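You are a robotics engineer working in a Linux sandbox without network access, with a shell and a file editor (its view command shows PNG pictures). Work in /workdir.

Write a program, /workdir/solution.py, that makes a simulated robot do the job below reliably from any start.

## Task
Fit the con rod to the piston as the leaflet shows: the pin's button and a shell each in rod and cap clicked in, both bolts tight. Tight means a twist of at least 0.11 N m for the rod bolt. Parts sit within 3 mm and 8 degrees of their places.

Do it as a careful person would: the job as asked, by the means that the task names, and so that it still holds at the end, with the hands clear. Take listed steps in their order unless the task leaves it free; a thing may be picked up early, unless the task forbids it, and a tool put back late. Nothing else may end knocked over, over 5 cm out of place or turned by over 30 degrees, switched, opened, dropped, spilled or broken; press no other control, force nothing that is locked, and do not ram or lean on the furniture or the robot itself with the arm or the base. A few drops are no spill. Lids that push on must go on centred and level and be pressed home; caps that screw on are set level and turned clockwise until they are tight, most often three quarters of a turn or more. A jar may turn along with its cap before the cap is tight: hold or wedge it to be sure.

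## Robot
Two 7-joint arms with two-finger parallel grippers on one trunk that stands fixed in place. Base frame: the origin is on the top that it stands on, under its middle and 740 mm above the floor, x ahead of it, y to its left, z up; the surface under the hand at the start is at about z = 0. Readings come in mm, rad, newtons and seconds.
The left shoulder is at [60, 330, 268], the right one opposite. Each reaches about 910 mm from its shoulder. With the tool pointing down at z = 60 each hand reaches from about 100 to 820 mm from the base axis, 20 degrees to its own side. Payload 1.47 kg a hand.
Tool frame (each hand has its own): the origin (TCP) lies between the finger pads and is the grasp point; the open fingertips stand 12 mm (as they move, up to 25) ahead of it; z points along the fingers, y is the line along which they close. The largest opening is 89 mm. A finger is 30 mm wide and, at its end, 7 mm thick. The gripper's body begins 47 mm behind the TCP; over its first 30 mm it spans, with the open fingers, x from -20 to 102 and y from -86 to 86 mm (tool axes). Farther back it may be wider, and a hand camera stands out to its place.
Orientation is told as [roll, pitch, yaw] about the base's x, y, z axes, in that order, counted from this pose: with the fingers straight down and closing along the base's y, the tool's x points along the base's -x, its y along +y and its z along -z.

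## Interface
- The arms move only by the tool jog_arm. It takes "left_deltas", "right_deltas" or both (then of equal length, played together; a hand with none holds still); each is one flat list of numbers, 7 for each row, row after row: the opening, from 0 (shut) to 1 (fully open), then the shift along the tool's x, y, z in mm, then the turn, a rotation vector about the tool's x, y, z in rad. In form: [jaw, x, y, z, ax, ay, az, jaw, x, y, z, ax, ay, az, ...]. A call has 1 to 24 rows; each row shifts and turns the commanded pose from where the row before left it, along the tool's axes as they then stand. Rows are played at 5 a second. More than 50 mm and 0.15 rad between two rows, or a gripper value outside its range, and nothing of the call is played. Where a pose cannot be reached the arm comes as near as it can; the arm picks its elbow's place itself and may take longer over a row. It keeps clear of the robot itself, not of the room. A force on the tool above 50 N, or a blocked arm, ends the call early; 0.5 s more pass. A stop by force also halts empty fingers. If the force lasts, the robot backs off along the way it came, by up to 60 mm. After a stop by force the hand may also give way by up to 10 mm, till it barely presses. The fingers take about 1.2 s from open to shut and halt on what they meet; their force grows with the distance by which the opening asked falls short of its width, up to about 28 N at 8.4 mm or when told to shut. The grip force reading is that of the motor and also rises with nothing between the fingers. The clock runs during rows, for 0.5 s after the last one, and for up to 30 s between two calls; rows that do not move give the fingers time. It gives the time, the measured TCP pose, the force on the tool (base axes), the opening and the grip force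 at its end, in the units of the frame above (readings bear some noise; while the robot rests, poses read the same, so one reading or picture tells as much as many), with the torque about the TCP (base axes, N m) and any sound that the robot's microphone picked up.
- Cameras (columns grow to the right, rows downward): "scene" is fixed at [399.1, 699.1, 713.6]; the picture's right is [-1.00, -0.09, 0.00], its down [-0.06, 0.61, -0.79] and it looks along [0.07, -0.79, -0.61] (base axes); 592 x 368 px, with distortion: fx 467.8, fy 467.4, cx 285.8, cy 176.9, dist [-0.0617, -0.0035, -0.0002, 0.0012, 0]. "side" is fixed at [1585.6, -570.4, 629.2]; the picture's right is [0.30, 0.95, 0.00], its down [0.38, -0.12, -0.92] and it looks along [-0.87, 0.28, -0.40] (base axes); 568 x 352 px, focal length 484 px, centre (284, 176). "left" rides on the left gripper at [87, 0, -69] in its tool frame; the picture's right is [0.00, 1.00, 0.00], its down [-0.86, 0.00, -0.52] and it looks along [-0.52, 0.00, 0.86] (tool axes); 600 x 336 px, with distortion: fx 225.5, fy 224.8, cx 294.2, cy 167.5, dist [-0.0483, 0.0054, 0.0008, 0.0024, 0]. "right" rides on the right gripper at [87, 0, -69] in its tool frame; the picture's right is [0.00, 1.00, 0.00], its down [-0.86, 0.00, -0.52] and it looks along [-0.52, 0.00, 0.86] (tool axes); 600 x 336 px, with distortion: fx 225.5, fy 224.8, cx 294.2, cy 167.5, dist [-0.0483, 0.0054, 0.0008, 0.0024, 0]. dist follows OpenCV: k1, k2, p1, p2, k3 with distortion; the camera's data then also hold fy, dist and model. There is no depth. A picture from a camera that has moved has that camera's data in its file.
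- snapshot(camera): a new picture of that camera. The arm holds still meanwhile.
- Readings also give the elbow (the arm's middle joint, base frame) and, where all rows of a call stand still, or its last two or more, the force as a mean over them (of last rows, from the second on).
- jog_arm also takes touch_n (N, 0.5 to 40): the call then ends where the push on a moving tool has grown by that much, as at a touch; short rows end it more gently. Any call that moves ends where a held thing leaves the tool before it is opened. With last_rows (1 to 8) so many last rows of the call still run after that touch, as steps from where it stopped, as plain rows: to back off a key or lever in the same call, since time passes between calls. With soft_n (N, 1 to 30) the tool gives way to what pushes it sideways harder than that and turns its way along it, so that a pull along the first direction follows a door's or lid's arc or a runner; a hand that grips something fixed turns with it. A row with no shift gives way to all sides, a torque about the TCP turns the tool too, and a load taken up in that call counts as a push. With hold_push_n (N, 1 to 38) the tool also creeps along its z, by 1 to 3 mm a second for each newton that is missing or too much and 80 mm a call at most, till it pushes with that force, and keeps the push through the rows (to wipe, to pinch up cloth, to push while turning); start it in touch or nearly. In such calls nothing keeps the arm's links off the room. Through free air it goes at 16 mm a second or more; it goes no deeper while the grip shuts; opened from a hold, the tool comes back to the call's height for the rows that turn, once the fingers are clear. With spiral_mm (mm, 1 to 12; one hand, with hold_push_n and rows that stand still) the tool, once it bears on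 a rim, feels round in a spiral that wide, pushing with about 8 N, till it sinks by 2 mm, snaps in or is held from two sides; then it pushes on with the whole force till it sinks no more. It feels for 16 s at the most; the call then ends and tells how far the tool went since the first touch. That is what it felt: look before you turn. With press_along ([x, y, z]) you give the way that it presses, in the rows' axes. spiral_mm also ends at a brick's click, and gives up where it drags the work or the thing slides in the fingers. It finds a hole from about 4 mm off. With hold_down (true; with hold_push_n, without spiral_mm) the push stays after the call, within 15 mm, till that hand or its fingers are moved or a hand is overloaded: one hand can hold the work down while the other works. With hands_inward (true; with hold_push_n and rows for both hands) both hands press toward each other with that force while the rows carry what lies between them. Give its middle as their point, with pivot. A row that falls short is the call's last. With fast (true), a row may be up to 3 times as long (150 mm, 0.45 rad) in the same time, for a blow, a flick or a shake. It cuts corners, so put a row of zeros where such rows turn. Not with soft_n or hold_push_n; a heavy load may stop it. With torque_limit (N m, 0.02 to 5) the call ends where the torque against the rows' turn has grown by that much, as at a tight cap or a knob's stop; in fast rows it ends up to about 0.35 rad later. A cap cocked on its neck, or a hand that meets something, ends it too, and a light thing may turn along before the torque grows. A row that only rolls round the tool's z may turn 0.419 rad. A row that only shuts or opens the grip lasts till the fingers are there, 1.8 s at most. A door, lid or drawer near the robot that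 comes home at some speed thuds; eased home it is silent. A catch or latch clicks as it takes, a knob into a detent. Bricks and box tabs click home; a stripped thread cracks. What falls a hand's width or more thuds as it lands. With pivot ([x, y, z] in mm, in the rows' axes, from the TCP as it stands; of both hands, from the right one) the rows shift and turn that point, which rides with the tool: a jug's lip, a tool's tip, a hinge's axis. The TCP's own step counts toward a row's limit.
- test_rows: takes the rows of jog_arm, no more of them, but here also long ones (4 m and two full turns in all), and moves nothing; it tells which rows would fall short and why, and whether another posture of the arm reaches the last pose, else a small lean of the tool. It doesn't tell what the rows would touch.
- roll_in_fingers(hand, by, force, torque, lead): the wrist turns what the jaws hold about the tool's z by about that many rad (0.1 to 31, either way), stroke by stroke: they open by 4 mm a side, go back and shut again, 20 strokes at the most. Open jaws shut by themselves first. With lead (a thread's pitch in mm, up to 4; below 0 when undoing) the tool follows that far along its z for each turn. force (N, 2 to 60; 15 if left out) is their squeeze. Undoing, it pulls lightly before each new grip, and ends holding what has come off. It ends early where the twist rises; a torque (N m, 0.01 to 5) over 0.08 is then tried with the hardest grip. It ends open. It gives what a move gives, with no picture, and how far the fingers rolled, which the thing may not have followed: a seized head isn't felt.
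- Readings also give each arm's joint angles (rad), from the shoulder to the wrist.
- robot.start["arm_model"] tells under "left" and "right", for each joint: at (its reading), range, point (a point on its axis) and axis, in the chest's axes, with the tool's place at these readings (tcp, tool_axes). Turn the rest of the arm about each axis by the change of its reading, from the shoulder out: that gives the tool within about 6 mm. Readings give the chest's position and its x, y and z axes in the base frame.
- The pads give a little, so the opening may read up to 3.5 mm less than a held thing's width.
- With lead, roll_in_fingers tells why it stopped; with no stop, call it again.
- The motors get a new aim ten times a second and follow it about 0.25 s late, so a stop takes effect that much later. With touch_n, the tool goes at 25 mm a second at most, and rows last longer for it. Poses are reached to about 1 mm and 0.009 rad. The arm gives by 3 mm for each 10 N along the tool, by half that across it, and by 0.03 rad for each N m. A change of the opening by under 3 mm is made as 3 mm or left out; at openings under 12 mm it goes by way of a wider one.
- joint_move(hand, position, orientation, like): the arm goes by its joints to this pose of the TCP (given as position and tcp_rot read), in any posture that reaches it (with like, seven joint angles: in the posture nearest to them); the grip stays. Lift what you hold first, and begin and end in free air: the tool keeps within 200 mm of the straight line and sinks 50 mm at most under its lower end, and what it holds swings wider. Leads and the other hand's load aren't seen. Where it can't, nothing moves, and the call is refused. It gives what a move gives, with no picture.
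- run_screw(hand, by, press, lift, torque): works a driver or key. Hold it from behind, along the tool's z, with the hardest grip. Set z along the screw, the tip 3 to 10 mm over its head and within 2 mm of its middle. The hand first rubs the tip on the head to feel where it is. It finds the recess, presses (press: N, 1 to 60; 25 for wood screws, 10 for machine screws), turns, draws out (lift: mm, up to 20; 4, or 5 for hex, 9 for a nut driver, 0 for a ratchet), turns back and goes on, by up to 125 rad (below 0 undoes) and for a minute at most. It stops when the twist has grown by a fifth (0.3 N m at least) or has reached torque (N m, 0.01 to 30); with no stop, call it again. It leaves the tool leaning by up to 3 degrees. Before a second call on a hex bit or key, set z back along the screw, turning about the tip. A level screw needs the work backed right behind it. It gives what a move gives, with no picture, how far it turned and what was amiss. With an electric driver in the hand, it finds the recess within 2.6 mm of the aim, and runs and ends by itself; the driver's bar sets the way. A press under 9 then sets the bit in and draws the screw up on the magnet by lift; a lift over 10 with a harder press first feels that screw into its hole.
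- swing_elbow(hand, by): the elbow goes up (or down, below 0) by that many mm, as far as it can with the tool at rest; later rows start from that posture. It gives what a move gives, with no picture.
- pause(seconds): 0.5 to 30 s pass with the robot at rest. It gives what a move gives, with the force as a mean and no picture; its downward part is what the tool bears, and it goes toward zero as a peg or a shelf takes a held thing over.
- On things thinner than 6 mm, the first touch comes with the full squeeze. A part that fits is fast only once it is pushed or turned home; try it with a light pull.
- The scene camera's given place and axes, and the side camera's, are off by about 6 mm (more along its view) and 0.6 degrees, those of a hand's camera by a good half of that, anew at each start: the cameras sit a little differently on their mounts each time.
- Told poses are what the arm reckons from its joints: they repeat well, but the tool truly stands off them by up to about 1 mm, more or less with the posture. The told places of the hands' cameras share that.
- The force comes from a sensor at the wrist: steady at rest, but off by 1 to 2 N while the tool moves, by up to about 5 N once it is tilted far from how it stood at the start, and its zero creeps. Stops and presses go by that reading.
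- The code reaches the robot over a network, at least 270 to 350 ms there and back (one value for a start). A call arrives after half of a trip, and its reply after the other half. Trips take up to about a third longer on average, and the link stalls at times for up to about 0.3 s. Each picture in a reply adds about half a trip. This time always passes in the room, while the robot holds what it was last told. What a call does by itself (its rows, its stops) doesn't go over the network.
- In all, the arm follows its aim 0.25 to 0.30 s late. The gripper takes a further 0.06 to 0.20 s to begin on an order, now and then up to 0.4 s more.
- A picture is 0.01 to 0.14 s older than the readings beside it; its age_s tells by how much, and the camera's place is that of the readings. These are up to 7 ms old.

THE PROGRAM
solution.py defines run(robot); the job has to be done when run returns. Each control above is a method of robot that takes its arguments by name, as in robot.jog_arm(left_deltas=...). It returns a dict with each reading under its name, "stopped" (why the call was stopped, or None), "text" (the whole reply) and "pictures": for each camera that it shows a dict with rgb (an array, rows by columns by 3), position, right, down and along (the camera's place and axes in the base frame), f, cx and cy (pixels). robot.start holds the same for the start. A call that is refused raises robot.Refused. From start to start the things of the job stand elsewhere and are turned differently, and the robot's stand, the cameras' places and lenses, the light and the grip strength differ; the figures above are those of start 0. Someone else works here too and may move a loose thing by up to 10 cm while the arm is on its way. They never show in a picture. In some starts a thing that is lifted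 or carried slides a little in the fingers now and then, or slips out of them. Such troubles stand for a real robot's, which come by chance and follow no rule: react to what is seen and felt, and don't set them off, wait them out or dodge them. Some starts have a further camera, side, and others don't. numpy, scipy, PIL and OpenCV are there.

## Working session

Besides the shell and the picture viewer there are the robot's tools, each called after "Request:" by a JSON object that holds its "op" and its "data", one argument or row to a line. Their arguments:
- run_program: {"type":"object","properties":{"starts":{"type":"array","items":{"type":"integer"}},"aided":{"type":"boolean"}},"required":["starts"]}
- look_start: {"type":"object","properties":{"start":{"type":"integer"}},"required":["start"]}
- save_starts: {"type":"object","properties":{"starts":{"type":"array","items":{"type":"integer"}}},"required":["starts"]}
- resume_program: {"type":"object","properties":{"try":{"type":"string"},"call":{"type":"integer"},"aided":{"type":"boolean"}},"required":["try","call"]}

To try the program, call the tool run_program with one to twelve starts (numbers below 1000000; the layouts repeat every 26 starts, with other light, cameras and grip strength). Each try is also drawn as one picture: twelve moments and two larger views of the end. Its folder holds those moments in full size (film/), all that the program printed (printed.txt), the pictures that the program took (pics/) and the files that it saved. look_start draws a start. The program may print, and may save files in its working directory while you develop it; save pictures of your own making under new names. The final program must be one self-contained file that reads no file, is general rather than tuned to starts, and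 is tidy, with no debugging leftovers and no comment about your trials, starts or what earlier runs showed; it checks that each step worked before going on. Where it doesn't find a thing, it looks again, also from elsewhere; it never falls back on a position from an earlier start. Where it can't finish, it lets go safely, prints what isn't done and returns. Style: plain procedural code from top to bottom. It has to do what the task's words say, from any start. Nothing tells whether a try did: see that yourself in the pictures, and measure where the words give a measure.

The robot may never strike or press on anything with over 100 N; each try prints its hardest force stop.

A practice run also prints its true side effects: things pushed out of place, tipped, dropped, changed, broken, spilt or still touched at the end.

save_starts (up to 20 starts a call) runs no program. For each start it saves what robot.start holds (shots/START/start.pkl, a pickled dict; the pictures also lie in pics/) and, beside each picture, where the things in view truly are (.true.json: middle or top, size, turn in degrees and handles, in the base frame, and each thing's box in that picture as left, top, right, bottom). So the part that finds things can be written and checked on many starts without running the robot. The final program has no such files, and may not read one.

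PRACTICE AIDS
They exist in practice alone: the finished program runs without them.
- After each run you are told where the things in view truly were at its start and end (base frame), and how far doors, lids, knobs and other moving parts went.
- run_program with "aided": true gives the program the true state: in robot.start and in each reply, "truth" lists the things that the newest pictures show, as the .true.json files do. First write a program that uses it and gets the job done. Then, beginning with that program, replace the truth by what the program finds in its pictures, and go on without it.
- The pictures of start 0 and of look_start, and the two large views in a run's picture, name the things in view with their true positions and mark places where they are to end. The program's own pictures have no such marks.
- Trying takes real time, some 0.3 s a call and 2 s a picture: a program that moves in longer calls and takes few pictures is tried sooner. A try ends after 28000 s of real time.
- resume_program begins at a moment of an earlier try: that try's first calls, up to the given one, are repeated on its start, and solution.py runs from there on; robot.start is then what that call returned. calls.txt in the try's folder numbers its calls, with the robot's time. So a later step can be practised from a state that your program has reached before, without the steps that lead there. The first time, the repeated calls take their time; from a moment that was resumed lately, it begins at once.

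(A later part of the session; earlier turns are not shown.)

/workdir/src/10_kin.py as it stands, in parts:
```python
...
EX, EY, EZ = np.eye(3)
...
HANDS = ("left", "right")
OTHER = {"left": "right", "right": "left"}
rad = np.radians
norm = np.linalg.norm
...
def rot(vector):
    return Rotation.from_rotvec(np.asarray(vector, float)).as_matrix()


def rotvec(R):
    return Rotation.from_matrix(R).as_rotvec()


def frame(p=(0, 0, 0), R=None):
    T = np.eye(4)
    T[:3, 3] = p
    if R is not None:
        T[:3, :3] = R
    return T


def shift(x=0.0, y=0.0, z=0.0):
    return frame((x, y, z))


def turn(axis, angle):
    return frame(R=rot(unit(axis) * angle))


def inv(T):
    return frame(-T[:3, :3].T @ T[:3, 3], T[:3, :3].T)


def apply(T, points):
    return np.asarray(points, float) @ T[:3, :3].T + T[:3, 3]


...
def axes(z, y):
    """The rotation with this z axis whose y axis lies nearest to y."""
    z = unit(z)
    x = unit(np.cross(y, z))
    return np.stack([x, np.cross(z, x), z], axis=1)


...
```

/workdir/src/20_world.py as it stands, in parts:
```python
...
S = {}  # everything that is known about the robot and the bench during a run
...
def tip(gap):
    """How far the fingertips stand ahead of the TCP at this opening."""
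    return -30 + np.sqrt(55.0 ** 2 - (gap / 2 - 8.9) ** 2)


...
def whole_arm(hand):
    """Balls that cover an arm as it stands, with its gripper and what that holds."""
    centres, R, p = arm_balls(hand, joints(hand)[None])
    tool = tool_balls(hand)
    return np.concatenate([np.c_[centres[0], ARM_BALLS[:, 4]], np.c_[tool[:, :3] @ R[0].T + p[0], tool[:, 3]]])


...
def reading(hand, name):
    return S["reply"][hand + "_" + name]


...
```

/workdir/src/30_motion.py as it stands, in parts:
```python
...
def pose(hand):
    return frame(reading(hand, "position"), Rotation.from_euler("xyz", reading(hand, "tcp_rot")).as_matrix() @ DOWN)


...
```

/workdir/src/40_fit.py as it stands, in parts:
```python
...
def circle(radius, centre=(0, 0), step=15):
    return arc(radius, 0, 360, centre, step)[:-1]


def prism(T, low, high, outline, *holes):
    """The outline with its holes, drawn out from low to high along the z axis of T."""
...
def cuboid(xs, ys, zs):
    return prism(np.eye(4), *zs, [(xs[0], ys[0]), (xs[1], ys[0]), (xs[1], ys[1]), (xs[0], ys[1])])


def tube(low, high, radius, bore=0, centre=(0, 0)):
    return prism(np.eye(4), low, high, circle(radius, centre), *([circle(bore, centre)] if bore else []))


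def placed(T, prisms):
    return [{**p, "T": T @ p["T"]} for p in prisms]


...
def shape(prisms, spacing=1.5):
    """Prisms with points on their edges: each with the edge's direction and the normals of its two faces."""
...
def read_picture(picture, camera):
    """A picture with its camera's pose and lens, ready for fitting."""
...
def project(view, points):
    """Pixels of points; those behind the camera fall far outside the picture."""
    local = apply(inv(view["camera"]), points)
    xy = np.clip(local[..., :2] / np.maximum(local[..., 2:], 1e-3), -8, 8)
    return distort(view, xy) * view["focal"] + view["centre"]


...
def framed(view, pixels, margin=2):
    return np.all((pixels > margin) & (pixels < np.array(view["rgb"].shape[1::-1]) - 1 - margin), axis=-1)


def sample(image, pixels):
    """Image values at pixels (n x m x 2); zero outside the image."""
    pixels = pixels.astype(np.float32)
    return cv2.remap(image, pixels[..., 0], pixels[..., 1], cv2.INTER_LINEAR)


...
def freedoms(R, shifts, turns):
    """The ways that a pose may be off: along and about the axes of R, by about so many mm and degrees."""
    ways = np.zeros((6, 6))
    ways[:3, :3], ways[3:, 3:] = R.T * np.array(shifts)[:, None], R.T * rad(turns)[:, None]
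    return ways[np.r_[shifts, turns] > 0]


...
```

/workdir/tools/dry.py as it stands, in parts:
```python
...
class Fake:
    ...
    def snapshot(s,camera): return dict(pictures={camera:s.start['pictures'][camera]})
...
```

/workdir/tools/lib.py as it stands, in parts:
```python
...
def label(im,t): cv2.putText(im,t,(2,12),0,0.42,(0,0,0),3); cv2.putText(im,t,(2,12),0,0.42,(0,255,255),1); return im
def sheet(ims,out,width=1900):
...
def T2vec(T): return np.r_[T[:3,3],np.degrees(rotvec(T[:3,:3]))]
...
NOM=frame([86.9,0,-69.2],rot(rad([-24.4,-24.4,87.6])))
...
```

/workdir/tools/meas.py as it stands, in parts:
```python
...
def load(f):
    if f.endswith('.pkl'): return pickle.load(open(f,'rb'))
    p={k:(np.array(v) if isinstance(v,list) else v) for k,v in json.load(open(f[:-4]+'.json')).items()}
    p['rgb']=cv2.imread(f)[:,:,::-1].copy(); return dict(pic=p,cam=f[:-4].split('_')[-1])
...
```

View /workdir/v/a.png

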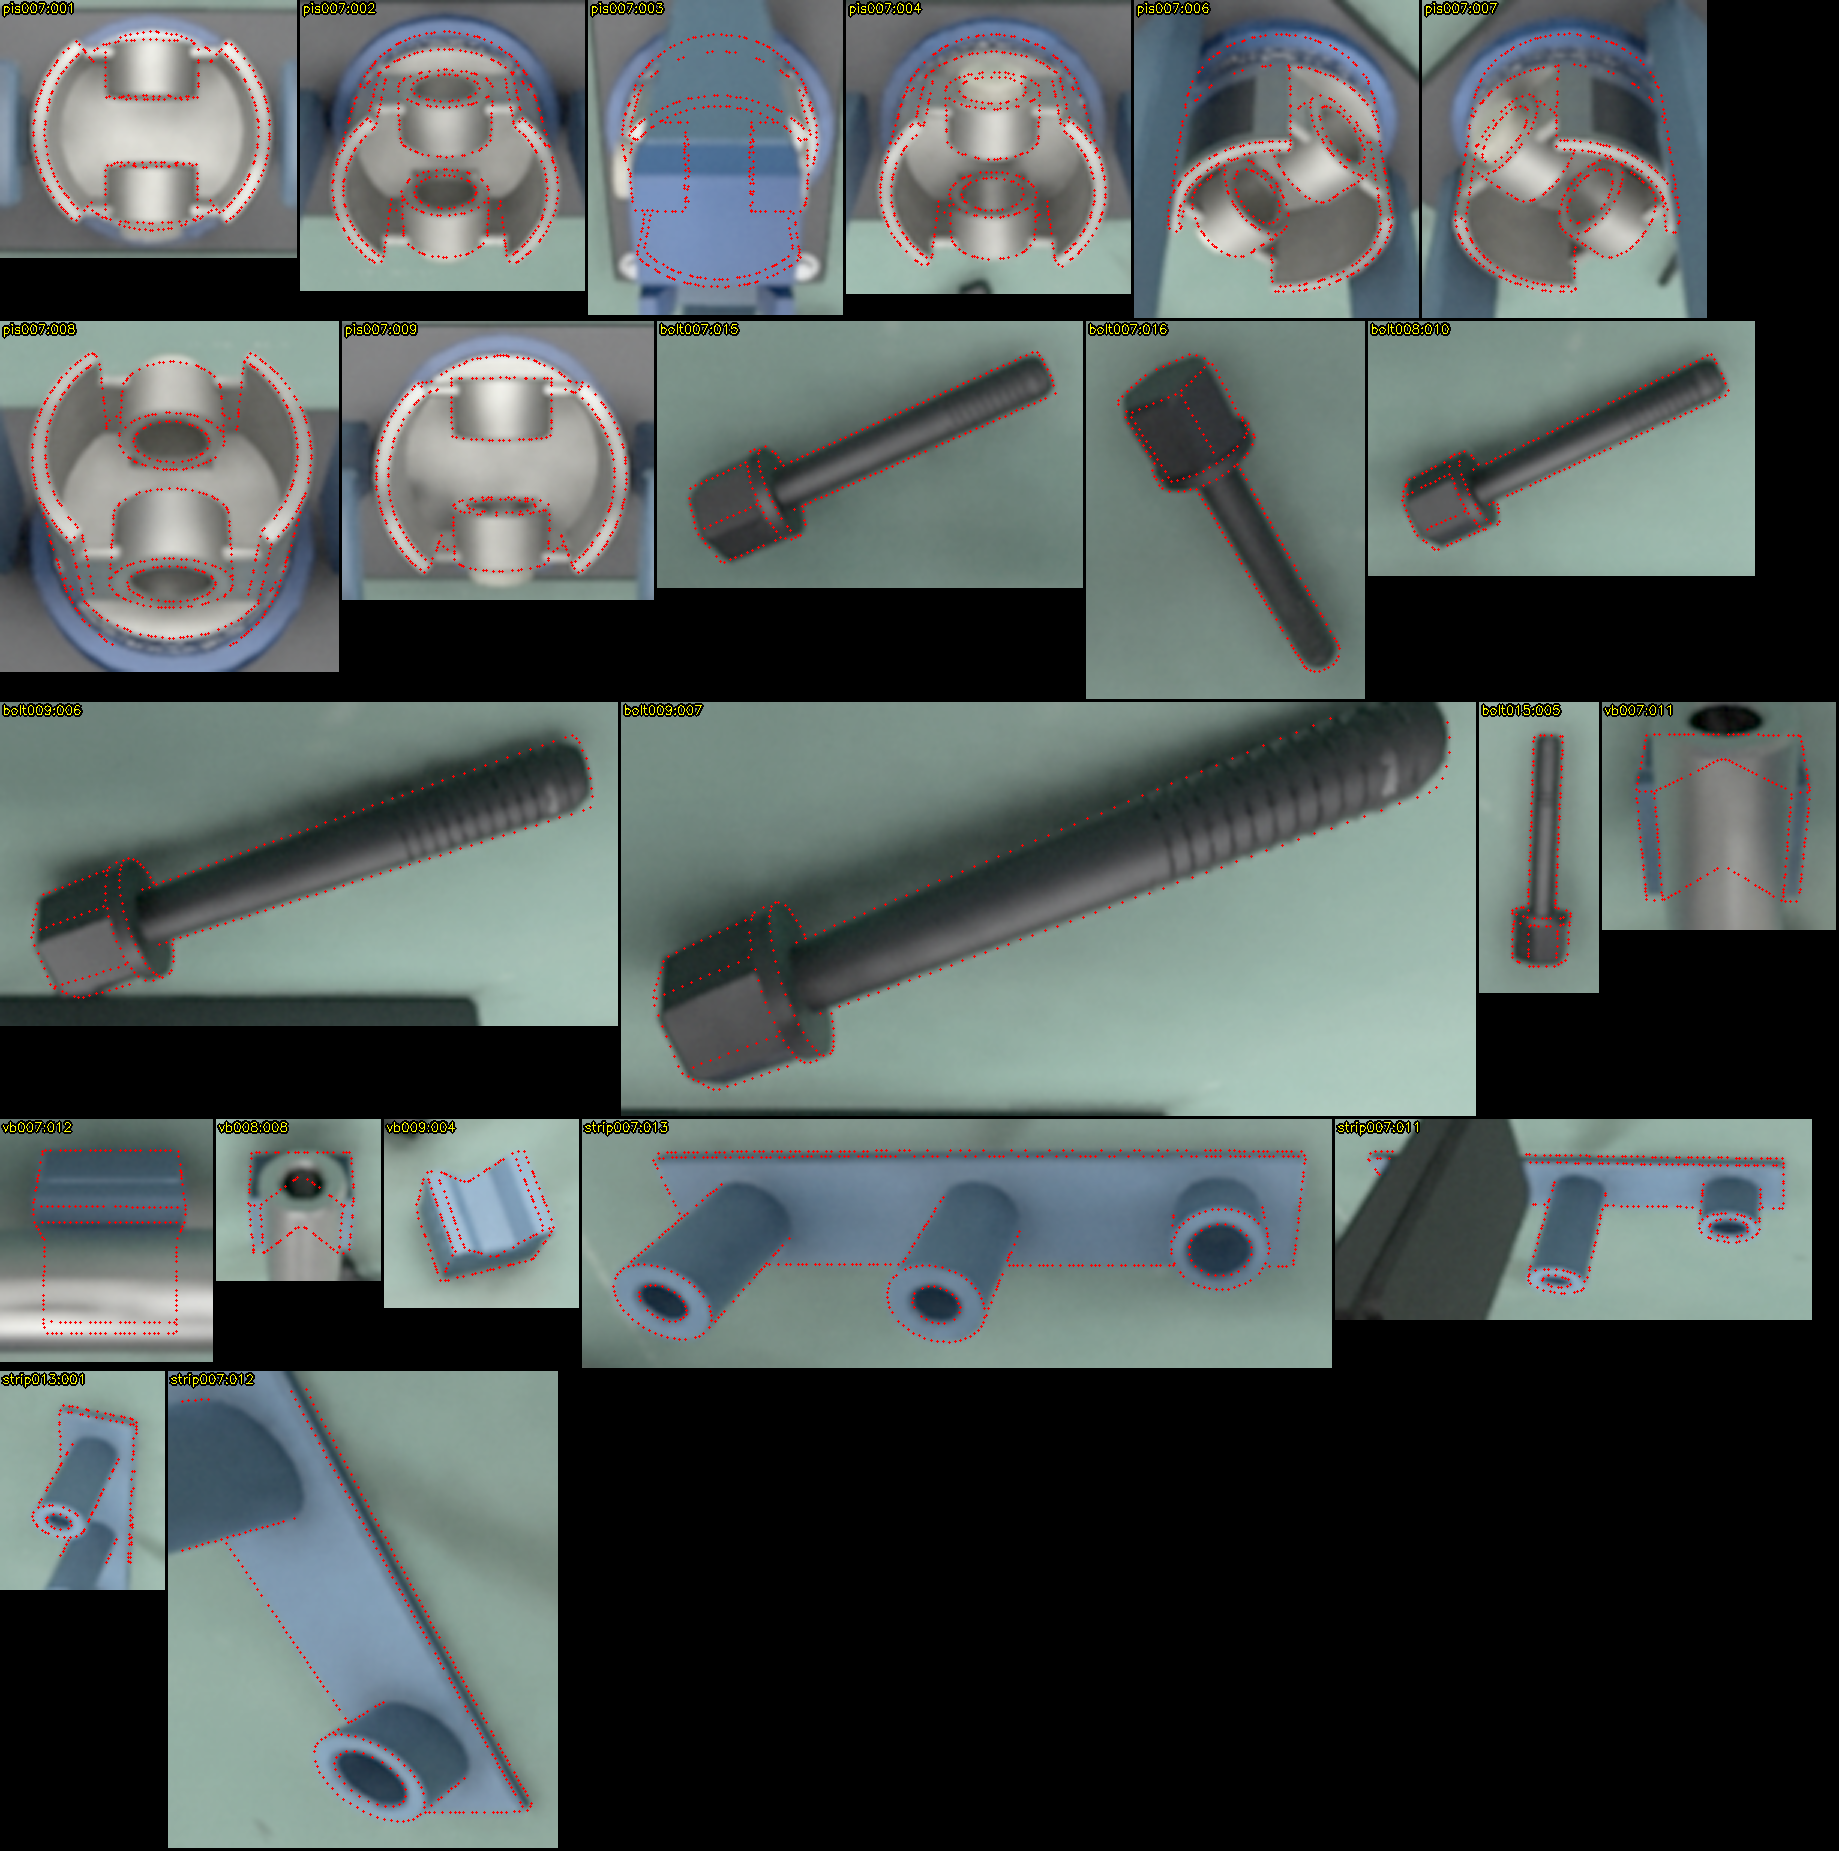

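```bash
cd /workdir && python3 - <<'EOF'
exec(open('tools/lib.py').read())
ims=[]
for s in (1,2,3,11,15,21,23,30):
    st=pickle.load(open(f'shots/{s}/start.pkl','rb'))
    for c in ('scene','left','right'):
        ims.append(label(cv2.resize(st['pictures'][c]['rgb'][:,:,::-1],(470,270),interpolation=cv2.INTER_AREA).copy(),f'{s} {c}'))
    ims.append(label(cv2.resize(st['pictures']['side']['rgb'][:,:,::-1],(470,270),interpolation=cv2.INTER_AREA).copy(),f'{s} side') if 'side' in st['pictures'] else np.zeros((270,470,3),np.uint8))
sheet(ims,'v/a.png')
for s in range(26):
    st=pickle.load(open(f'shots/{s}/start.pkl','rb')); T={}
    for f in glob.glob(f'shots/{s}/pics/*.true.json'):
        for t in json.load(open(f))['things']: T[(t['name'],tuple(t['centre']))]=t
    p=[t for t in T.values() if 'piston' in t['name']][0]; F=frame([*p['centre'][:2],0],rot(EZ*rad(p['yaw'])))
    print(s,p['centre'][:2],p['yaw'],np.round(st['left_position']),np.round(st['right_position']),[(t['name'][:7],apply(inv(F),t['centre']).round().tolist(),t['yaw']-p['yaw']) for t in T.values() if t['size'][0]>100 or t['size'][1]>100])
EOF
```

```text
0 [382.0, -184.0] 135.0 [528.   3. 303.] [ 363. -387.  341.] [('leaflet', [-242.0, 277.0, 133.0], 2.0)]
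1 [453.0, -255.0] 135.0 [463.  -1. 352.] [ 412. -490.  330.] [('leaflet', [-190.0, 339.0, 133.0], -6.0)]
2 [453.0, -255.0] 135.0 [316. -54. 373.] [ 379. -483.  291.] [('leaflet', [-193.0, 366.0, 133.0], -8.0)]
3 [453.0, -255.0] 135.0 [462. -10. 300.] [ 386. -511.  290.] [('leaflet', [-268.0, 329.0, 133.0], -10.0)]
4 [382.0, -184.0] 135.0 [462.  34. 243.] [ 427. -364.  294.] [('leaflet', [-268.0, 315.0, 133.0], 19.0)]
5 [382.0, -184.0] 135.0 [319. -30. 373.] [ 344. -310.  373.] [('leaflet', [-327.0, 305.0, 133.0], -6.0)]
6 [453.0, -255.0] 135.0 [390. -40. 324.] [ 417. -495.  354.] [('leaflet', [-175.0, 371.0, 133.0], 1.0)]
7 [453.0, -255.0] 135.0 [461. -34. 244.] [ 454. -452.  270.] [('leaflet', [-253.0, 380.0, 133.0], -8.0)]
8 [382.0, -184.0] 135.0 [462. -19. 305.] [ 379. -459.  365.] [('leaflet', [-290.0, 325.0, 133.0], -3.0)]
9 [453.0, -255.0] 135.0 [390. -29. 302.] [ 414. -457.  331.] [('leaflet', [-237.0, 380.0, 133.0], 1.0)]
10 [382.0, -184.0] 135.0 [386. -62. 337.] [ 364. -528.  347.] [('leaflet', [-230.0, 370.0, 133.0], 7.0)]
11 [210.0, -250.0] -90.0 [317. -46. 373.] [  68. -730.  292.] [('leaflet', [-164.0, 322.0, 133.0], -20.0)]
12 [453.0, -255.0] 135.0 [463. -15. 264.] [ 186. -710.  323.] [('leaflet', [-201.0, 371.0, 133.0], 7.0)]
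13 [382.0, -184.0] 135.0 [383. -78. 339.] [ 392. -457.  354.] [('leaflet', [-259.0, 342.0, 133.0], -21.0)]
14 [453.0, -255.0] 135.0 [491. -16. 320.] [ 406. -448.  367.] [('leaflet', [-173.0, 327.0, 133.0], 5.0)]
15 [160.0, 0.0] -90.0 [373. 119. 343.] [ 334. -204.  356.] [('leaflet', [-341.0, 296.0, 133.0], 5.0)]
16 [382.0, -184.0] 135.0 [461. -35. 243.] [ 392. -503.  342.] [('leaflet', [-228.0, 361.0, 133.0], 16.0)]
17 [453.0, -255.0] 135.0 [390. -33. 321.] [ 374. -550.  328.] [('leaflet', [-245.0, 332.0, 133.0], -2.0)]
18 [453.0, -255.0] 135.0 [463.  -8. 280.] [ 413. -490.  296.] [('leaflet', [-274.0, 294.0, 133.0], 4.0)]
19 [210.0, -50.0] -90.0 [374. 118. 314.] [ 401. -229.  275.] [('leaflet', [-261.0, 321.0, 133.0], 5.0), ('parts c', [440.0, 420.0, 35.0], -3.0)]
20 [453.0, -255.0] 135.0 [497. -33. 286.] [ 388. -389.  341.] [('leaflet', [-304.0, 298.0, 133.0], -11.0)]
21 [210.0, 250.0] -90.0 [ 68. 731. 373.] [386.  68. 359.] []
22 [311.0, -113.0] 135.0 [317.  47. 373.] [ 383. -261.  343.] [('leaflet', [-344.0, 290.0, 133.0], -6.0)]
23 [210.0, 350.0] -90.0 [ 68. 730. 356.] [458.  63. 266.] [('parts c', [440.0, 420.0, 35.0], -3.0)]
24 [382.0, -255.0] 135.0 [386. -65. 319.] [ 354. -534.  358.] [('leaflet', [-312.0, 325.0, 133.0], -11.0)]
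25 [453.0, -255.0] 135.0 [455. -88. 279.] [ 372. -522.  308.] [('leaflet', [-255.0, 297.0, 133.0], 12.0)]
```

View /workdir/v/a.png

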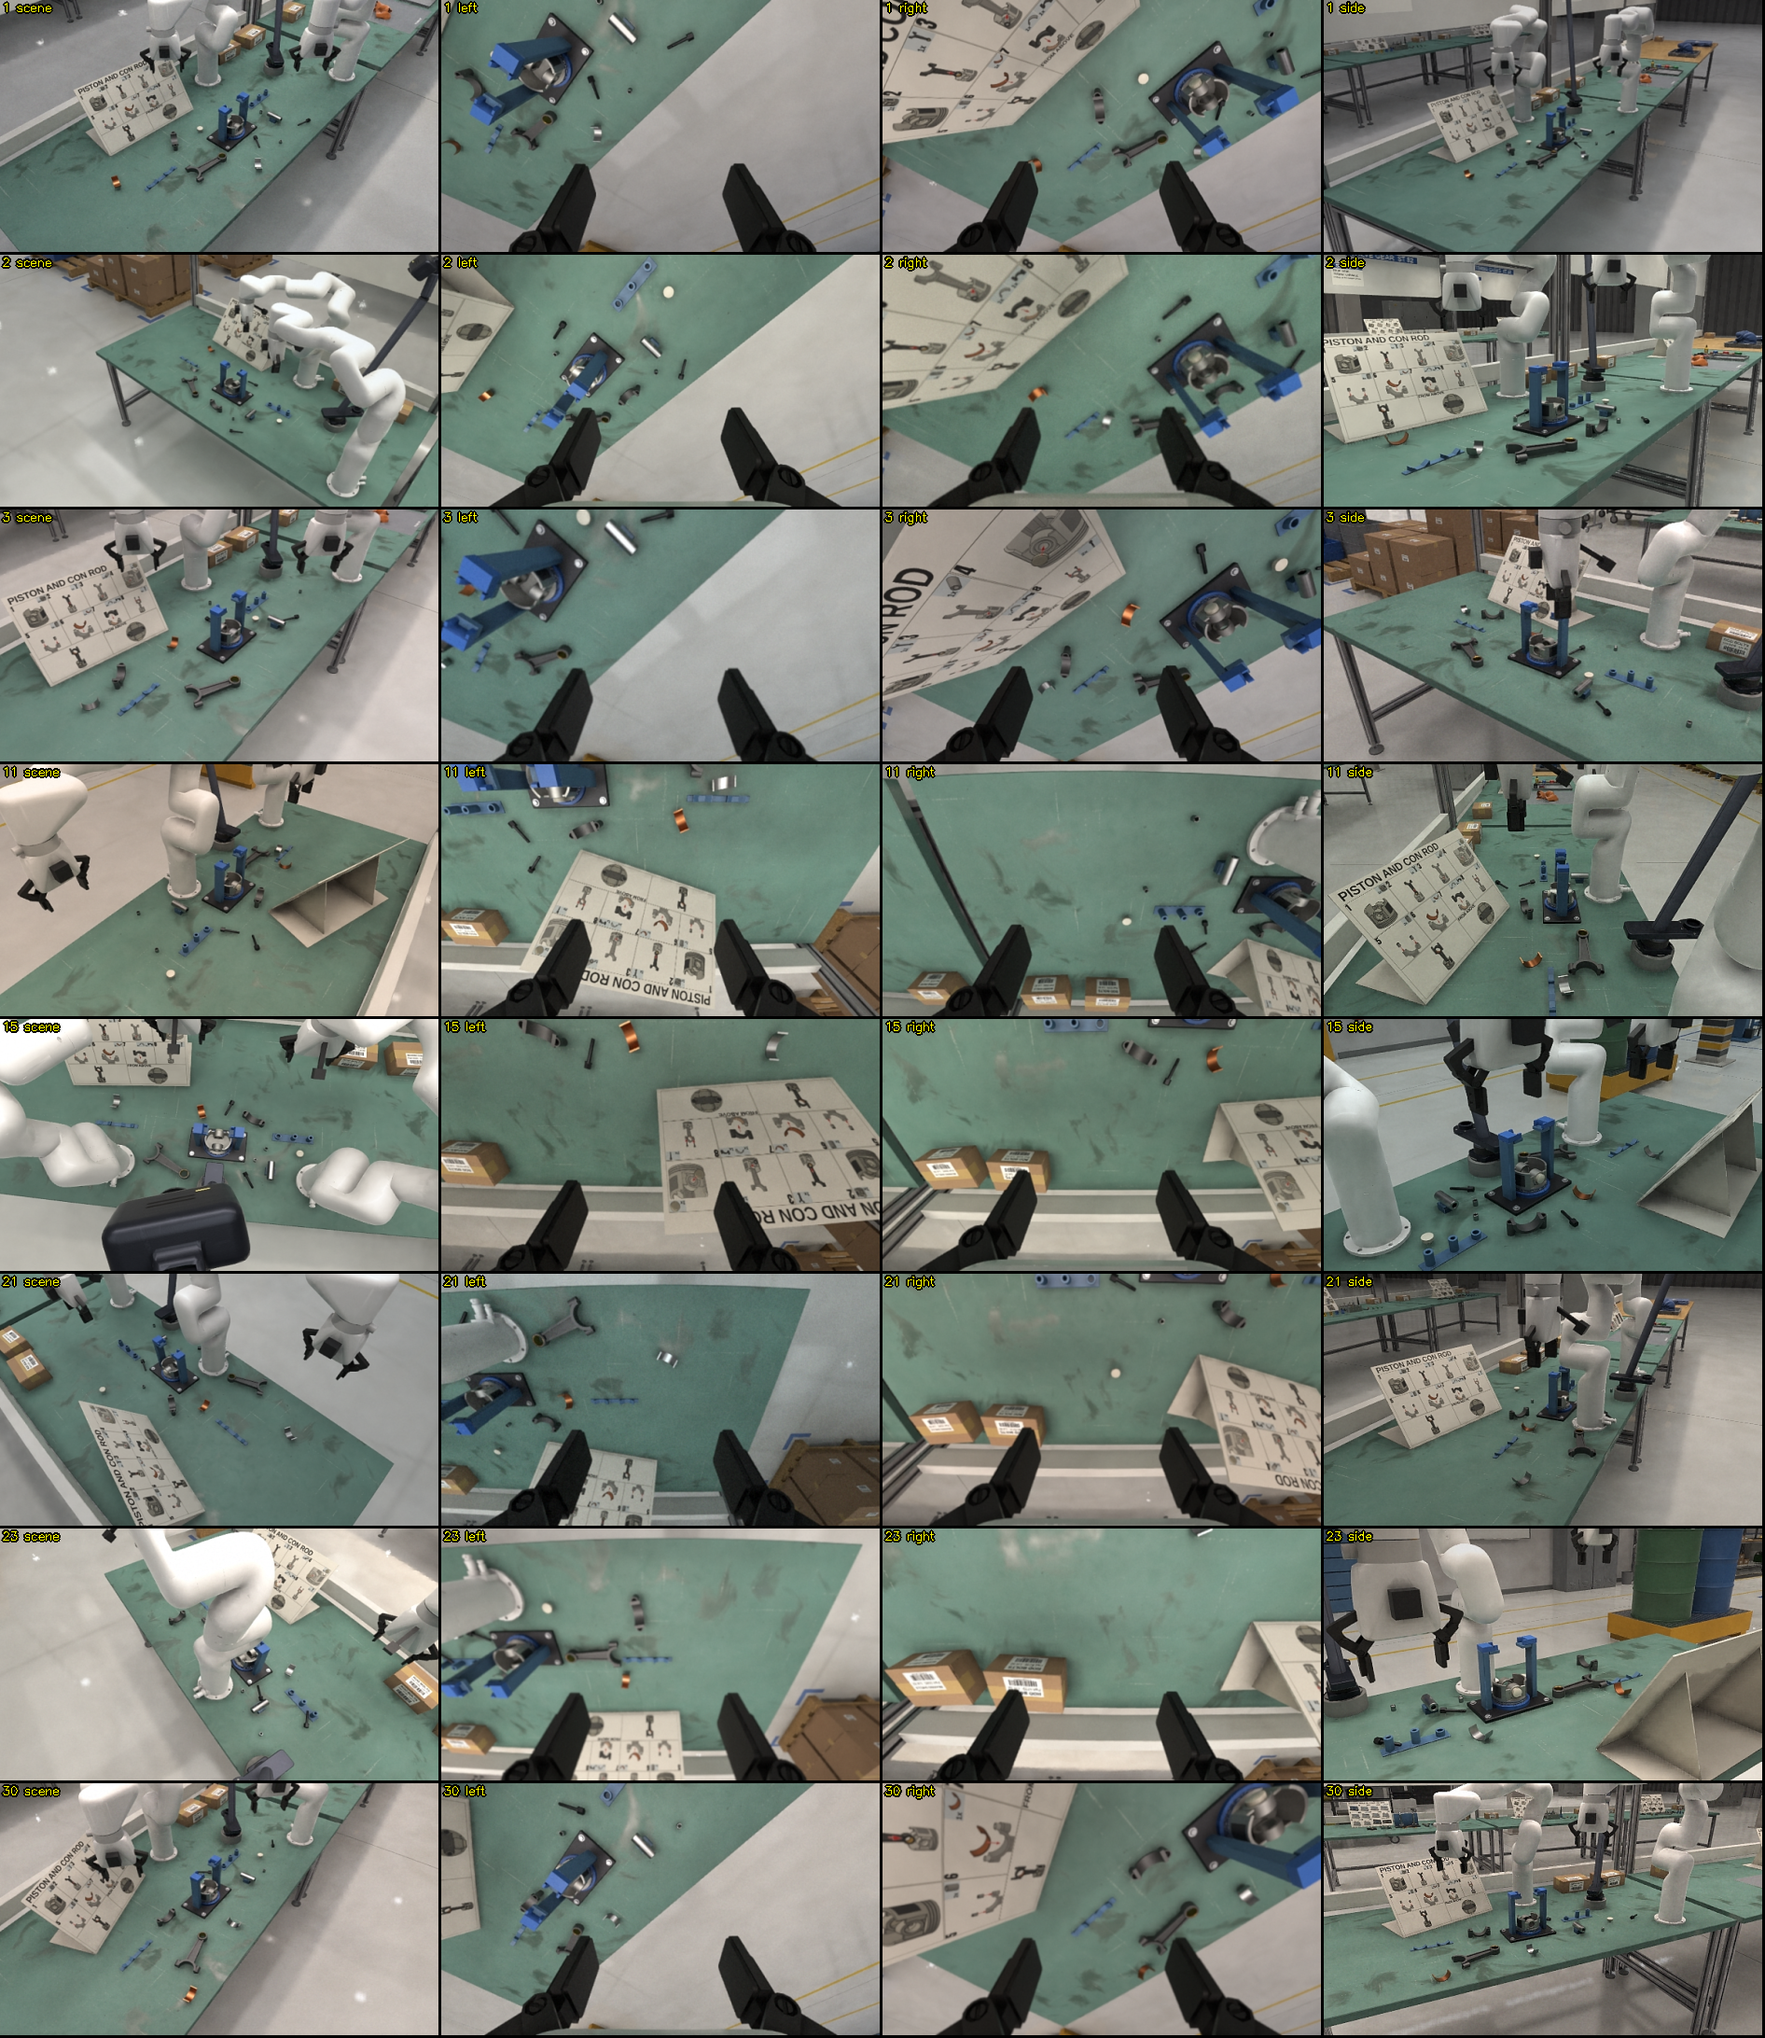

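```bash
cd /workdir && cat > src/45_shapes.py <<'EOF'


# ----------------------------------------------------------------------------------------------
# The things of the job. Rod, cap and shells have their origin in the middle of the big end, with
# x through the bolts and z as they stand when fitted; round parts have z along their axis.
# The fixture's x runs through its posts and its y along the piston's bore, the way the pin goes in.
# ----------------------------------------------------------------------------------------------
BORE_HEIGHT, SPLIT_HEIGHT, BOLT_SPAN, CAP_HEIGHT = 54.0, 194.0, 34.0, 34.0
SIDES = (-1, 1)
HALF_TURN, UPSIDE_DOWN = turn(EZ, np.pi), turn(EX, np.pi)
ON_SIDE = turn(EX, np.pi / 2)


def half_ring(outer, inner, half_width, side):
    return prism(ALONG_Y, -half_width, half_width, np.r_[arc(outer, 0, 180 * side, step=10), arc(inner, 180 * side, 0, step=10)])


def finger_prisms(gap):
    y, z = gap / 2, tip(gap)
    return [part for s in SIDES for part in (cuboid((-14.6, 14.6), (s * y, s * (y + 2)), (z - 38.1, z - 0.8)),
                                             cuboid((-16.1, 16.1), (s * (y + 2), s * (y + 6.9)), (z - 38.3, z)),
                                             cuboid((-7.9, 7.9), (s * (y + 6.9), s * (y + 14)), (z - 58, z - 11.2)))]


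def knuckle_prisms(gap):
    y, z = gap / 2 + 11, tip(gap) - 48
    return [prism(ALONG_X, -16, 16, [(s * (y - 12), z + 4), (s * (y - 5), z + 10), (s * (y + 7), z + 10), (s * (y + 50), z - 25),
                                     (s * 50, -75), (0, -75), (0, -45)]) for s in SIDES]


def fixture_prisms():
    found = [cuboid((-95.2, 95.2), (-56.3, 56.3), (0, 9.7)), tube(9.7, 21.6, 50, 42.5)]
    for s in SIDES:
        found += [tube(9.7, 11.8, 7.9, 0, (s * 82, t * 43)) for t in SIDES]
        found += [cuboid((s * 56.8, s * 70.7), (-15.8, 15.8), (9.7, 170.6)), cuboid((s * 29.6, s * 56.8), (-15.8, 15.8), (163.1, 170.6)),
                  cuboid((s * 46.9, s * 72), (-16, 16), (170.6, 184.6))]
        found += [cuboid((s * 34, s * 42.8), (t * 12.6, t * 16), (170.6, 184.6)) for t in SIDES]
    return found


def piston_prisms():
    bosses = [prism(ALONG_Y, s * 13, s * 33.3, circle(18, (0, BORE_HEIGHT)), circle(12.6, (0, BORE_HEIGHT))) for s in SIDES]
    skirts = [prism(np.eye(4), 34, 78, np.r_[arc(42, a - 50, a + 50, step=10), arc(38, a + 50, a - 50, step=10)]) for a in (0, 180)]
    return [tube(12, 34, 42), *bosses, *skirts, prism(ALONG_Y, -41, -33.3, circle(12, (0, BORE_HEIGHT)))]


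def rod_prisms():
    found = [half_ring(32.5, 25.4, 12, -1), prism(ALONG_Y, -11, 11, circle(17.5, (0, -140)), circle(12.6, (0, -140))),
             prism(ALONG_Y, -3, 3, [(-11.2, -30), (11.2, -30), (6.1, -125), (-6.1, -125)])]
    for s in SIDES:
        found += [tube(-22, -6, 8.3, 4, (s * BOLT_SPAN, 0)), tube(-6, 0, 8.3, 6.6, (s * BOLT_SPAN, 0)),
                  prism(ALONG_Y, -7, 7, [(s * 15.5, -28), (s * 11.2, -28), (s * 6.1, -128), (s * 10.4, -128)])]
    return found


def cap_prisms():
    return [half_ring(32.5, 25.4, 12, 1)] + [tube(low, high, 8.3, bore, (s * BOLT_SPAN, 0))
                                             for s in SIDES for low, high, bore in ((0, 10, 6.7), (10, CAP_HEIGHT, 4.3))]


def leaflet_prisms():
    board = prism(ALONG_X, -210, 210, [(-96, 0), (-94, 0), (96, 264), (94, 265)])
    return [board, cuboid((-210, 210), (-96, 96), (0, 2)), prism(ALONG_X, -110, 110, [(-94, 0), (96, 0), (96, 264)])]


SHELL = [half_ring(25.1, 22.5, 11, -1)]
PRISMS = {"fixture": fixture_prisms(), "piston": piston_prisms(), "rod": rod_prisms(), "cap": cap_prisms(),
          "lined cap": cap_prisms() + placed(UPSIDE_DOWN, SHELL), "copper shell": SHELL, "bright shell": SHELL,
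          "pin": [tube(-31.3, 31.3, 11.9, 6.3)], "button": [tube(0, 12, 5.5), tube(12, 20, 11.9)], "dowel": [tube(-8, 8, 6, 4)],
          "bolt": [tube(-47.7, 0, 3.8), tube(0, 2, 8.2), tube(2, 13.8, 7.6)], "leaflet": leaflet_prisms()}
SHAPES = {kind: shape(prisms, {"fixture": 2.0, "leaflet": 6.0}.get(kind, 0.8)) for kind, prisms in PRISMS.items()}

# How each part can lie on the bench: its pose, the turn about the vertical after which it looks the same (0 if round),
# and how much less likely that is than the way it is laid out.
SHELL_RESTS = [(shift(z=25.1), 180, 0), (shift(z=11) @ ON_SIDE, 360, 1), (UPSIDE_DOWN, 180, 1)]
CAP_RESTS = [(shift(z=CAP_HEIGHT) @ UPSIDE_DOWN, 180, 0), (shift(z=12) @ ON_SIDE, 360, 1), (np.eye(4), 180, 1)]
RESTS = {"rod": [(shift(z=12) @ ON_SIDE @ shift(z=79), 360, 0)],
         "pin": [(shift(z=26) @ ON_SIDE, 180, 0), (shift(z=12) @ ON_SIDE, 180, 0), (shift(z=31.5), 0, 1)],
         "button": [(np.eye(4), 0, 0), (shift(z=20) @ UPSIDE_DOWN, 0, 0.3), (shift(z=10) @ turn(EX, rad(59)) @ shift(z=-10), 360, 0.5),
                    (shift(z=12) @ ON_SIDE @ shift(z=-12), 360, 1)],
         "dowel": [(shift(z=8), 0, 0), (shift(z=6) @ ON_SIDE, 180, 1)],
         "copper shell": SHELL_RESTS, "bright shell": SHELL_RESTS, "cap": CAP_RESTS, "lined cap": CAP_RESTS,
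         "bolt": [(shift(z=6.4) @ turn(EX, rad(85)) @ shift(z=17), 360, 0)]}
MIDDLE = {kind: (SHAPES[kind]["edges"][:, 0].min(axis=0) + SHAPES[kind]["edges"][:, 0].max(axis=0)) / 2 for kind in RESTS}
EOF
cat > src/55_look.py <<'EOF'


# ----------------------------------------------------------------------------------------------
# Taking pictures and finding the fixture
# ----------------------------------------------------------------------------------------------
BENCH_LOW, BENCH_HIGH = np.array([-840.0, -255.0]), np.array([840.0, 500.0])  # in the fixture's frame


def told_camera(picture):
    return frame(picture["position"], axes(picture["along"], picture["down"]))


def hand_view(hand, picture):
    view = read_picture(picture, pose(hand) @ S["mount"][hand])
    gap = reading(hand, "finger_gap")
    view.update(hand=hand, tool=pose(hand), gap=gap, gripper=placed(pose(hand), finger_prisms(gap) + knuckle_prisms(gap)),
                arms=np.concatenate([whole_arm(OTHER[hand]), whole_arm(hand)[:12]]))
    return view


def look(hand):
    return hand_view(hand, S["robot"].snapshot(camera=hand)["pictures"][hand])


def calibrate(hand, views):
    """Finds how the hand's camera sits on its mount from pictures of the hand's own fingers."""
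    mount = S["told mount"][hand]
    back = inv(mount)
    sights = [({**view, "camera": np.eye(4)}, shape(finger_prisms(view["gap"]), 0.8), placed(back, knuckle_prisms(view["gap"])))
              for view in views]
    ways = freedoms(np.eye(3), (4, 4, 4), (0.4, 0.4, 0.4))
    tool, quality = max((fit(sights, back, ways, mount[:3, 3]) for _ in range(5)), key=lambda found: found[1])
    S["mount"][hand] = inv(tool)
    for view in views:
        view["camera"] = view["tool"] @ S["mount"][hand]
    return quality


def blue_mask(view):
    r, g, b = np.moveaxis(cv2.GaussianBlur(view["rgb"], (0, 0), 0.8), 2, 0)
    return (b > 1.12 * g + 2) & (g > 1.1 * r + 3)


def rough_fixture(views):
    """The fixture's pose from where the pictures show the blue of its posts and holders, and how well that fits."""
    marks = [(s * 64, 0, z) for s in SIDES for z in (60, 100, 140, 175)] + [(s * 45, 0, 175) for s in SIDES]
    marks += [(0, s * 48, 15) for s in SIDES] + [(x, 50, 5) for x in (190, 250, 310)] + [(x, 40, 5) for x in (-420, -355, -290)]
    step, pad = 6.0, 75
    grid = np.stack(np.meshgrid(np.arange(-pad, 120 + pad), np.arange(-110 - pad, 110 + pad), indexing="ij"), axis=2) * step
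    votes = {z: np.zeros(grid.shape[:2], np.float32) for _, _, z in marks}
    for view in views:
        away = cv2.distanceTransform((~blue_mask(view)).astype(np.uint8), cv2.DIST_L2, 3)
        for z, vote in votes.items():
            points = np.dstack([grid, np.full(grid.shape[:2], z)])
            pixels, far = project(view, points), norm(points - view["camera"][:3, 3], axis=2)
            miss = sample(away, pixels) * far / view["focal"][0] / (6 + far / 100)
            vote += framed(view, pixels) * (np.exp(-miss ** 2) - 0.35)
    found = []
    for angle in rad(np.arange(0, 360, 2)):
        cells = pad + np.round(apply(turn(EZ, angle), marks) / step).astype(int)
        score = sum(votes[mark[2]][i:i + 120, j:j + 220] for mark, (i, j, _) in zip(marks, cells))
        i, j = np.unravel_index(score.argmax(), score.shape)
        found.append((score[i, j] / len(marks), shift(*grid[pad + i, pad + j]) @ turn(EZ, angle)))
    return max(found, key=lambda entry: entry[0])[::-1]
EOF
cat > tools/t7.py <<'EOF'
exec(open('/workdir/tools/lib.py').read())
def truth(s):
    T={}
    for f in glob.glob(f'shots/{s}/pics/*.true.json'):
        for t in json.load(open(f))['things']: T[(t['name'],tuple(t['centre']))]=t
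    return list(T.values())
for s in range(40):
    st=pickle.load(open(f'shots/{s}/start.pkl','rb')); S.update(reply=st,load={h:np.zeros((0,4)) for h in HANDS})
    p=[t for t in truth(s) if 'piston' in t['name']][0]; F=frame([*p['centre'][:2],0],rot(EZ*rad(p['yaw'])))
    t=time.time(); out=[]
    for use in (('scene','left','right','side'),('scene','left','right')):
        vs=[read_picture(p,told_camera(p)) for c,p in st['pictures'].items() if c in use]
        G,sc=rough_fixture(vs); out.append((T2vec(inv(F)@G)[[0,1,5]],round(float(sc),2)))
    S['told mount']={h:inv(pose(h))@told_camera(st['pictures'][h]) for h in HANDS}; S['mount']=dict(S['told mount']); cal=[]
    for h in HANDS:
        q=calibrate(h,[hand_view(h,st['pictures'][h])]); m=S['mount'][h]; cal.append((np.r_[m[:3,3]-NOM[:3,3],np.degrees(rotvec(m[:3,:3]@NOM[:3,:3].T))],round(q,2)))
    print(s,*out,*cal,round(time.time()-t,1))
EOF
python3 tools/t7.py | sed 's/array//g'
```

```text
0 (([ 1.41, -4.24, -1.  ]), 1.99) (([-2.83,  0.  , -1.  ]), 1.34) (([-0.78,  0.62,  3.08,  0.13,  0.02, -0.09]), 0.49) (([ 0.47,  1.49, -2.79, -0.  , -0.06, -0.09]), 0.51) 1.0
1 (([ 4.24,  0.  , -1.  ]), 2.27) (([-4.24,  0.  ,  1.  ]), 1.69) (([-0.92, -1.6 ,  6.36, -0.08,  0.02,  0.13]), 0.52) (([ 1.43, -0.57,  1.58, -0.11,  0.02,  0.01]), 0.54) 1.1
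2 (([ 4.24,  0.  , -1.  ]), 2.19) (([ 4.24,  0.  , -1.  ]), 1.55) (([-1.81, -3.06, -2.57, -0.04,  0.04,  0.06]), 0.57) (([ 1.06, -0.47, -6.38, -0.15, -0.04,  0.09]), 0.41) 1.1
3 (([ 0.  ,  4.24, -1.  ]), 2.32) (([4.24, 8.49, 1.  ]), 1.7) (([-2.06,  0.92,  3.22, -0.14,  0.02, -0.  ]), 0.49) (([-2.34,  2.72,  1.44, -0.14,  0.01,  0.17]), 0.5) 1.1
4 (([5.66, 8.49, 1.  ]), 1.95) (([5.66, 8.49, 1.  ]), 1.37) (([-2.09, -0.69, -2.07, -0.15, -0.19, -0.02]), 0.56) (([-4.48,  0.59,  0.88,  0.01, -0.16, -0.14]), 0.55) 1.1
5 (([ 5.66,  0.  , -1.  ]), 2.04) (([ 5.66,  0.  , -1.  ]), 1.49) (([-2.3 ,  0.05,  0.98,  0.11, -0.11, -0.02]), 0.58) (([-2.9 ,  1.57,  0.4 ,  0.09, -0.  , -0.12]), 0.56) 1.0
6 (([ 0.  ,  4.24, -1.  ]), 2.19) (([ 0.  ,  4.24, -1.  ]), 1.54) (([-3.24,  2.85, -3.08, -0.2 ,  0.08,  0.11]), 0.44) (([-1.21, -0.66,  3.1 , -0.06,  0.07, -0.07]), 0.53) 1.0
7 (([-4.24,  0.  , -1.  ]), 2.08) (([ 0.  , -4.24, -1.  ]), 1.51) (([-2.33,  1.08,  3.35,  0.04,  0.04, -0.25]), 0.49) (([ 1.04, -0.56, -0.69, -0.18,  0.08,  0.03]), 0.47) 0.9
8 (([-2.83,  0.  , -1.  ]), 2.21) (([-2.83,  0.  , -1.  ]), 1.56) (([-1.18,  0.58, -2.73, -0.12, -0.01, -0.1 ]), 0.52) (([-0.02,  0.38,  1.37,  0.12,  0.04, -0.31]), 0.52) 0.9
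9 (([ 0.  ,  4.24, -1.  ]), 2.36) (([ 0.  ,  4.24, -1.  ]), 1.74) (([-2.97, -0.19,  5.26, -0.17,  0.09,  0.03]), 0.51) (([-1.75,  3.11, -0.95, -0.01,  0.08, -0.02]), 0.51) 0.9
10 (([-2.83,  0.  , -1.  ]), 2.11) (([-7.07, -4.24, -1.  ]), 1.57) (([ 2.53, -0.79, -2.27, -0.16, -0.01, -0.08]), 0.53) (([ 2.4 ,  2.22, -2.68, -0.11,  0.08, -0.42]), 0.53) 0.9
11 (([ 2., -6., -0.]), 2.07) (([-4., -6., -0.]), 1.43) (([-2.34,  2.95,  0.27, -0.05, -0.02, -0.02]), 0.59) (([ 0.36,  3.27,  2.31, -0.03,  0.05, -0.26]), 0.52) 1.0
12 (([-4.24,  8.49,  1.  ]), 2.23) (([-4.24,  8.49,  1.  ]), 1.61) (([ 1.  ,  1.01,  1.  , -0.04, -0.02, -0.21]), 0.51) (([-0.55, -0.37,  0.19, -0.15, -0.01, -0.14]), 0.52) 1.0
13 (([ 1.41, -4.24, -1.  ]), 2.2) (([ 1.41, -4.24, -1.  ]), 1.57) (([-3.18, -0.5 , -1.08, -0.08, -0.03, -0.15]), 0.51) (([ 1.91, -0.87,  2.78,  0.3 ,  0.12, -0.16]), 0.58) 1.0
14 (([4.24, 8.49, 1.  ]), 2.31) (([4.24, 8.49, 1.  ]), 1.69) (([-1.54,  0.74, -2.19,  0.13, -0.09, -0.26]), 0.55) (([-6.71, -0.16,  2.7 ,  0.02,  0.11, -0.22]), 0.49) 1.0
15 (([ 0.,  8., -0.]), 1.25) (([ 0., 14., -2.]), 0.62) (([-1.2 ,  3.69,  4.71,  0.1 ,  0.12, -0.35]), 0.51) (([-1.95,  1.14, -4.12, -0.02,  0.  , -0.05]), 0.53) 1.0
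16 (([ -2.83, -16.97,  -3.  ]), 1.81) (([ -2.83, -16.97,  -3.  ]), 1.28) (([-1.19, -1.37, -1.66, -0.06,  0.05, -0.07]), 0.57) (([ 2.2 ,  0.98, -1.77, -0.22,  0.05, -0.29]), 0.54) 1.1
17 (([4.24, 8.49, 1.  ]), 2.15) (([4.24, 8.49, 1.  ]), 1.65) (([-0.44,  3.53,  3.11, -0.28,  0.03, -0.06]), 0.52) (([-5.08,  0.04,  2.05, -0.19, -0.01,  0.14]), 0.45) 1.0
18 (([ 4.24,  0.  , -1.  ]), 2.26) (([ 4.24,  0.  , -1.  ]), 1.63) (([-2.81,  1.79, -2.91, -0.04, -0.13, -0.06]), 0.53) (([-2.43,  2.59,  1.68, -0.17, -0.11,  0.07]), 0.57) 1.0
19 (([-8., -6., -0.]), 1.24) (([-2., -6., -0.]), 0.7) (([-2.1 ,  0.56,  0.38,  0.16,  0.06, -0.03]), 0.57) (([ 2.86, -0.73,  0.52, -0.14,  0.01, -0.11]), 0.57) 1.0
20 (([ 0.  , -4.24, -1.  ]), 2.16) (([ 0.  , -4.24, -1.  ]), 1.57) (([ 2.98,  1.66, -3.46, -0.09,  0.02, -0.08]), 0.6) (([ 0.18,  2.98,  6.1 , -0.15,  0.12, -0.06]), 0.54) 1.0
21 (([ 4.,  0., -0.]), 1.87) (([ 4.,  0., -0.]), 1.25) (([-1.46,  2.63, -0.33, -0.26,  0.09, -0.06]), 0.48) (([-0.54, -1.58, -3.43, -0.11,  0.01,  0.06]), 0.49) 1.0
22 (([-1.41,  0.  , -1.  ]), 2.35) (([-1.41,  0.  , -1.  ]), 1.71) (([-1.52,  0.58, -0.71, -0.02,  0.01, -0.08]), 0.51) (([-1.23,  0.25,  2.61, -0.09,  0.09, -0.31]), 0.56) 0.9
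23 (([ 2., 12.,  2.]), 1.45) (([ 8.,  6., -0.]), 0.86) (([-0.38,  1.98,  5.84, -0.05,  0.15,  0.07]), 0.51) (([-1.67,  3.35,  5.43,  0.29,  0.09, -0.45]), 0.52) 0.9
24 (([-3.54,  0.71, -1.  ]), 1.67) (([-3.54,  0.71, -1.  ]), 1.1) (([-1.  ,  1.96,  0.75, -0.  , -0.04, -0.1 ]), 0.47) (([-2.58, -1.54, -1.04, -0.1 , -0.04,  0.07]), 0.43) 0.9
25 (([-4.24,  8.49,  1.  ]), 2.35) (([-4.24,  8.49,  1.  ]), 1.72) (([-4.81, -3.66,  6.56,  0.06,  0.09, -0.13]), 0.49) (([-3.45,  0.86,  5.79, -0.04,  0.05,  0.05]), 0.39) 0.9
26 (([-2.83, -8.49, -1.  ]), 2.17) (([-2.83, -8.49, -1.  ]), 1.53) (([ 1.08,  0.73,  4.52, -0.02, -0.04, -0.18]), 0.5) (([-4.61, -2.26,  2.11,  0.15,  0.1 , -0.32]), 0.51) 0.9
27 (([ 8.49,  4.24, -1.  ]), 2.34) (([ 8.49,  4.24, -1.  ]), 1.69) (([-4.39,  4.65,  5.31, -0.36, -0.04, -0.08]), 0.62) (([-3.22, -3.03,  2.53, -0.14,  0.02, -0.06]), 0.59) 1.0
28 (([ 4.24,  0.  , -1.  ]), 2.34) (([ 4.24,  0.  , -1.  ]), 1.69) (([-3.57,  1.77, -3.46, -0.  , -0.01,  0.11]), 0.47) (([ 1.69,  0.86, -2.14, -0.32, -0.06,  0.15]), 0.58) 0.9
29 (([0.  , 4.24, 1.  ]), 2.26) (([0.  , 4.24, 1.  ]), 1.62) (([-4.33, -0.65, -2.15, -0.1 , -0.06, -0.22]), 0.47) (([ 2.59, -2.42,  0.17,  0.27, -0.03, -0.27]), 0.53) 0.9
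30 (([ 1.41, -4.24, -1.  ]), 2.1) (([ 1.41, -4.24, -1.  ]), 1.53) (([-1.76, -1.81, -2.71, -0.05,  0.01, -0.11]), 0.57) (([-3.  , -3.91,  0.35, -0.06,  0.04,  0.06]), 0.47) 1.0
31 (([-2.83,  0.  , -1.  ]), 2.15) (([ 1.41, -4.24, -1.  ]), 1.51) (([-4.91,  1.53,  8.57,  0.37,  0.17, -0.17]), 0.52) (([-1.9 ,  1.97,  3.96,  0.18,  0.11, -0.13]), 0.51) 1.0
32 (([ 4.24,  0.  , -1.  ]), 2.18) (([-4.24,  0.  , -1.  ]), 1.56) (([-1.59,  2.8 , -2.18, -0.11,  0.03, -0.01]), 0.56) (([ 1.21,  3.43,  1.26,  0.06,  0.11, -0.13]), 0.5) 1.0
33 (([ 0.  , -4.24, -1.  ]), 2.22) (([ 0.  , -4.24, -1.  ]), 1.61) (([ 2.22, -1.62, -5.84, -0.07,  0.11, -0.09]), 0.5) (([ 3.47,  2.93,  3.54, -0.09,  0.02, -0.12]), 0.59) 1.0
34 (([1.41, 4.24, 1.  ]), 2.32) (([1.41, 4.24, 1.  ]), 1.67) (([ 2.98, -0.43, -4.42, -0.15, -0.02,  0.2 ]), 0.52) (([-2.67,  1.28,  3.4 , -0.2 ,  0.1 , -0.09]), 0.56) 1.0
35 (([8.49, 4.24, 1.  ]), 2.14) (([ 8.49, -4.24, -1.  ]), 1.53) (([-1.05, -0.25, -2.19, -0.01,  0.08, -0.02]), 0.58) (([ 1.39,  2.28, -6.97, -0.15, -0.11, -0.12]), 0.47) 0.9
36 (([-7.07, -4.24, -1.  ]), 1.98) (([-7.07, -4.24, -1.  ]), 1.35) (([-2.53, -0.36,  3.51, -0.14, -0.04, -0.16]), 0.51) (([-3.84, -2.13,  5.62, -0.05,  0.13, -0.08]), 0.52) 1.0
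37 (([ 8.,  6., -0.]), 0.89) (([ 2.,  6., -0.]), 0.71) (([-4.  , -1.97,  6.14, -0.11,  0.09,  0.29]), 0.52) (([ 4.18, -2.02, -1.07,  0.19,  0.06, -0.01]), 0.44) 0.9
38 (([0.  , 4.24, 1.  ]), 2.23) (([0.  , 4.24, 1.  ]), 1.63) (([-4.22,  0.12,  2.66, -0.15,  0.15,  0.01]), 0.56) (([-4.78,  1.25,  2.06,  0.13,  0.1 , -0.23]), 0.48) 0.9
39 (([-2.83,  0.  , -1.  ]), 2.2) (([-2.83,  0.  , -1.  ]), 1.6) (([-1.26, -0.46,  0.11,  0.  , -0.05, -0.03]), 0.57) (([-3.77, -0.3 ,  0.33,  0.09,  0.07,  0.03]), 0.57) 0.9
```

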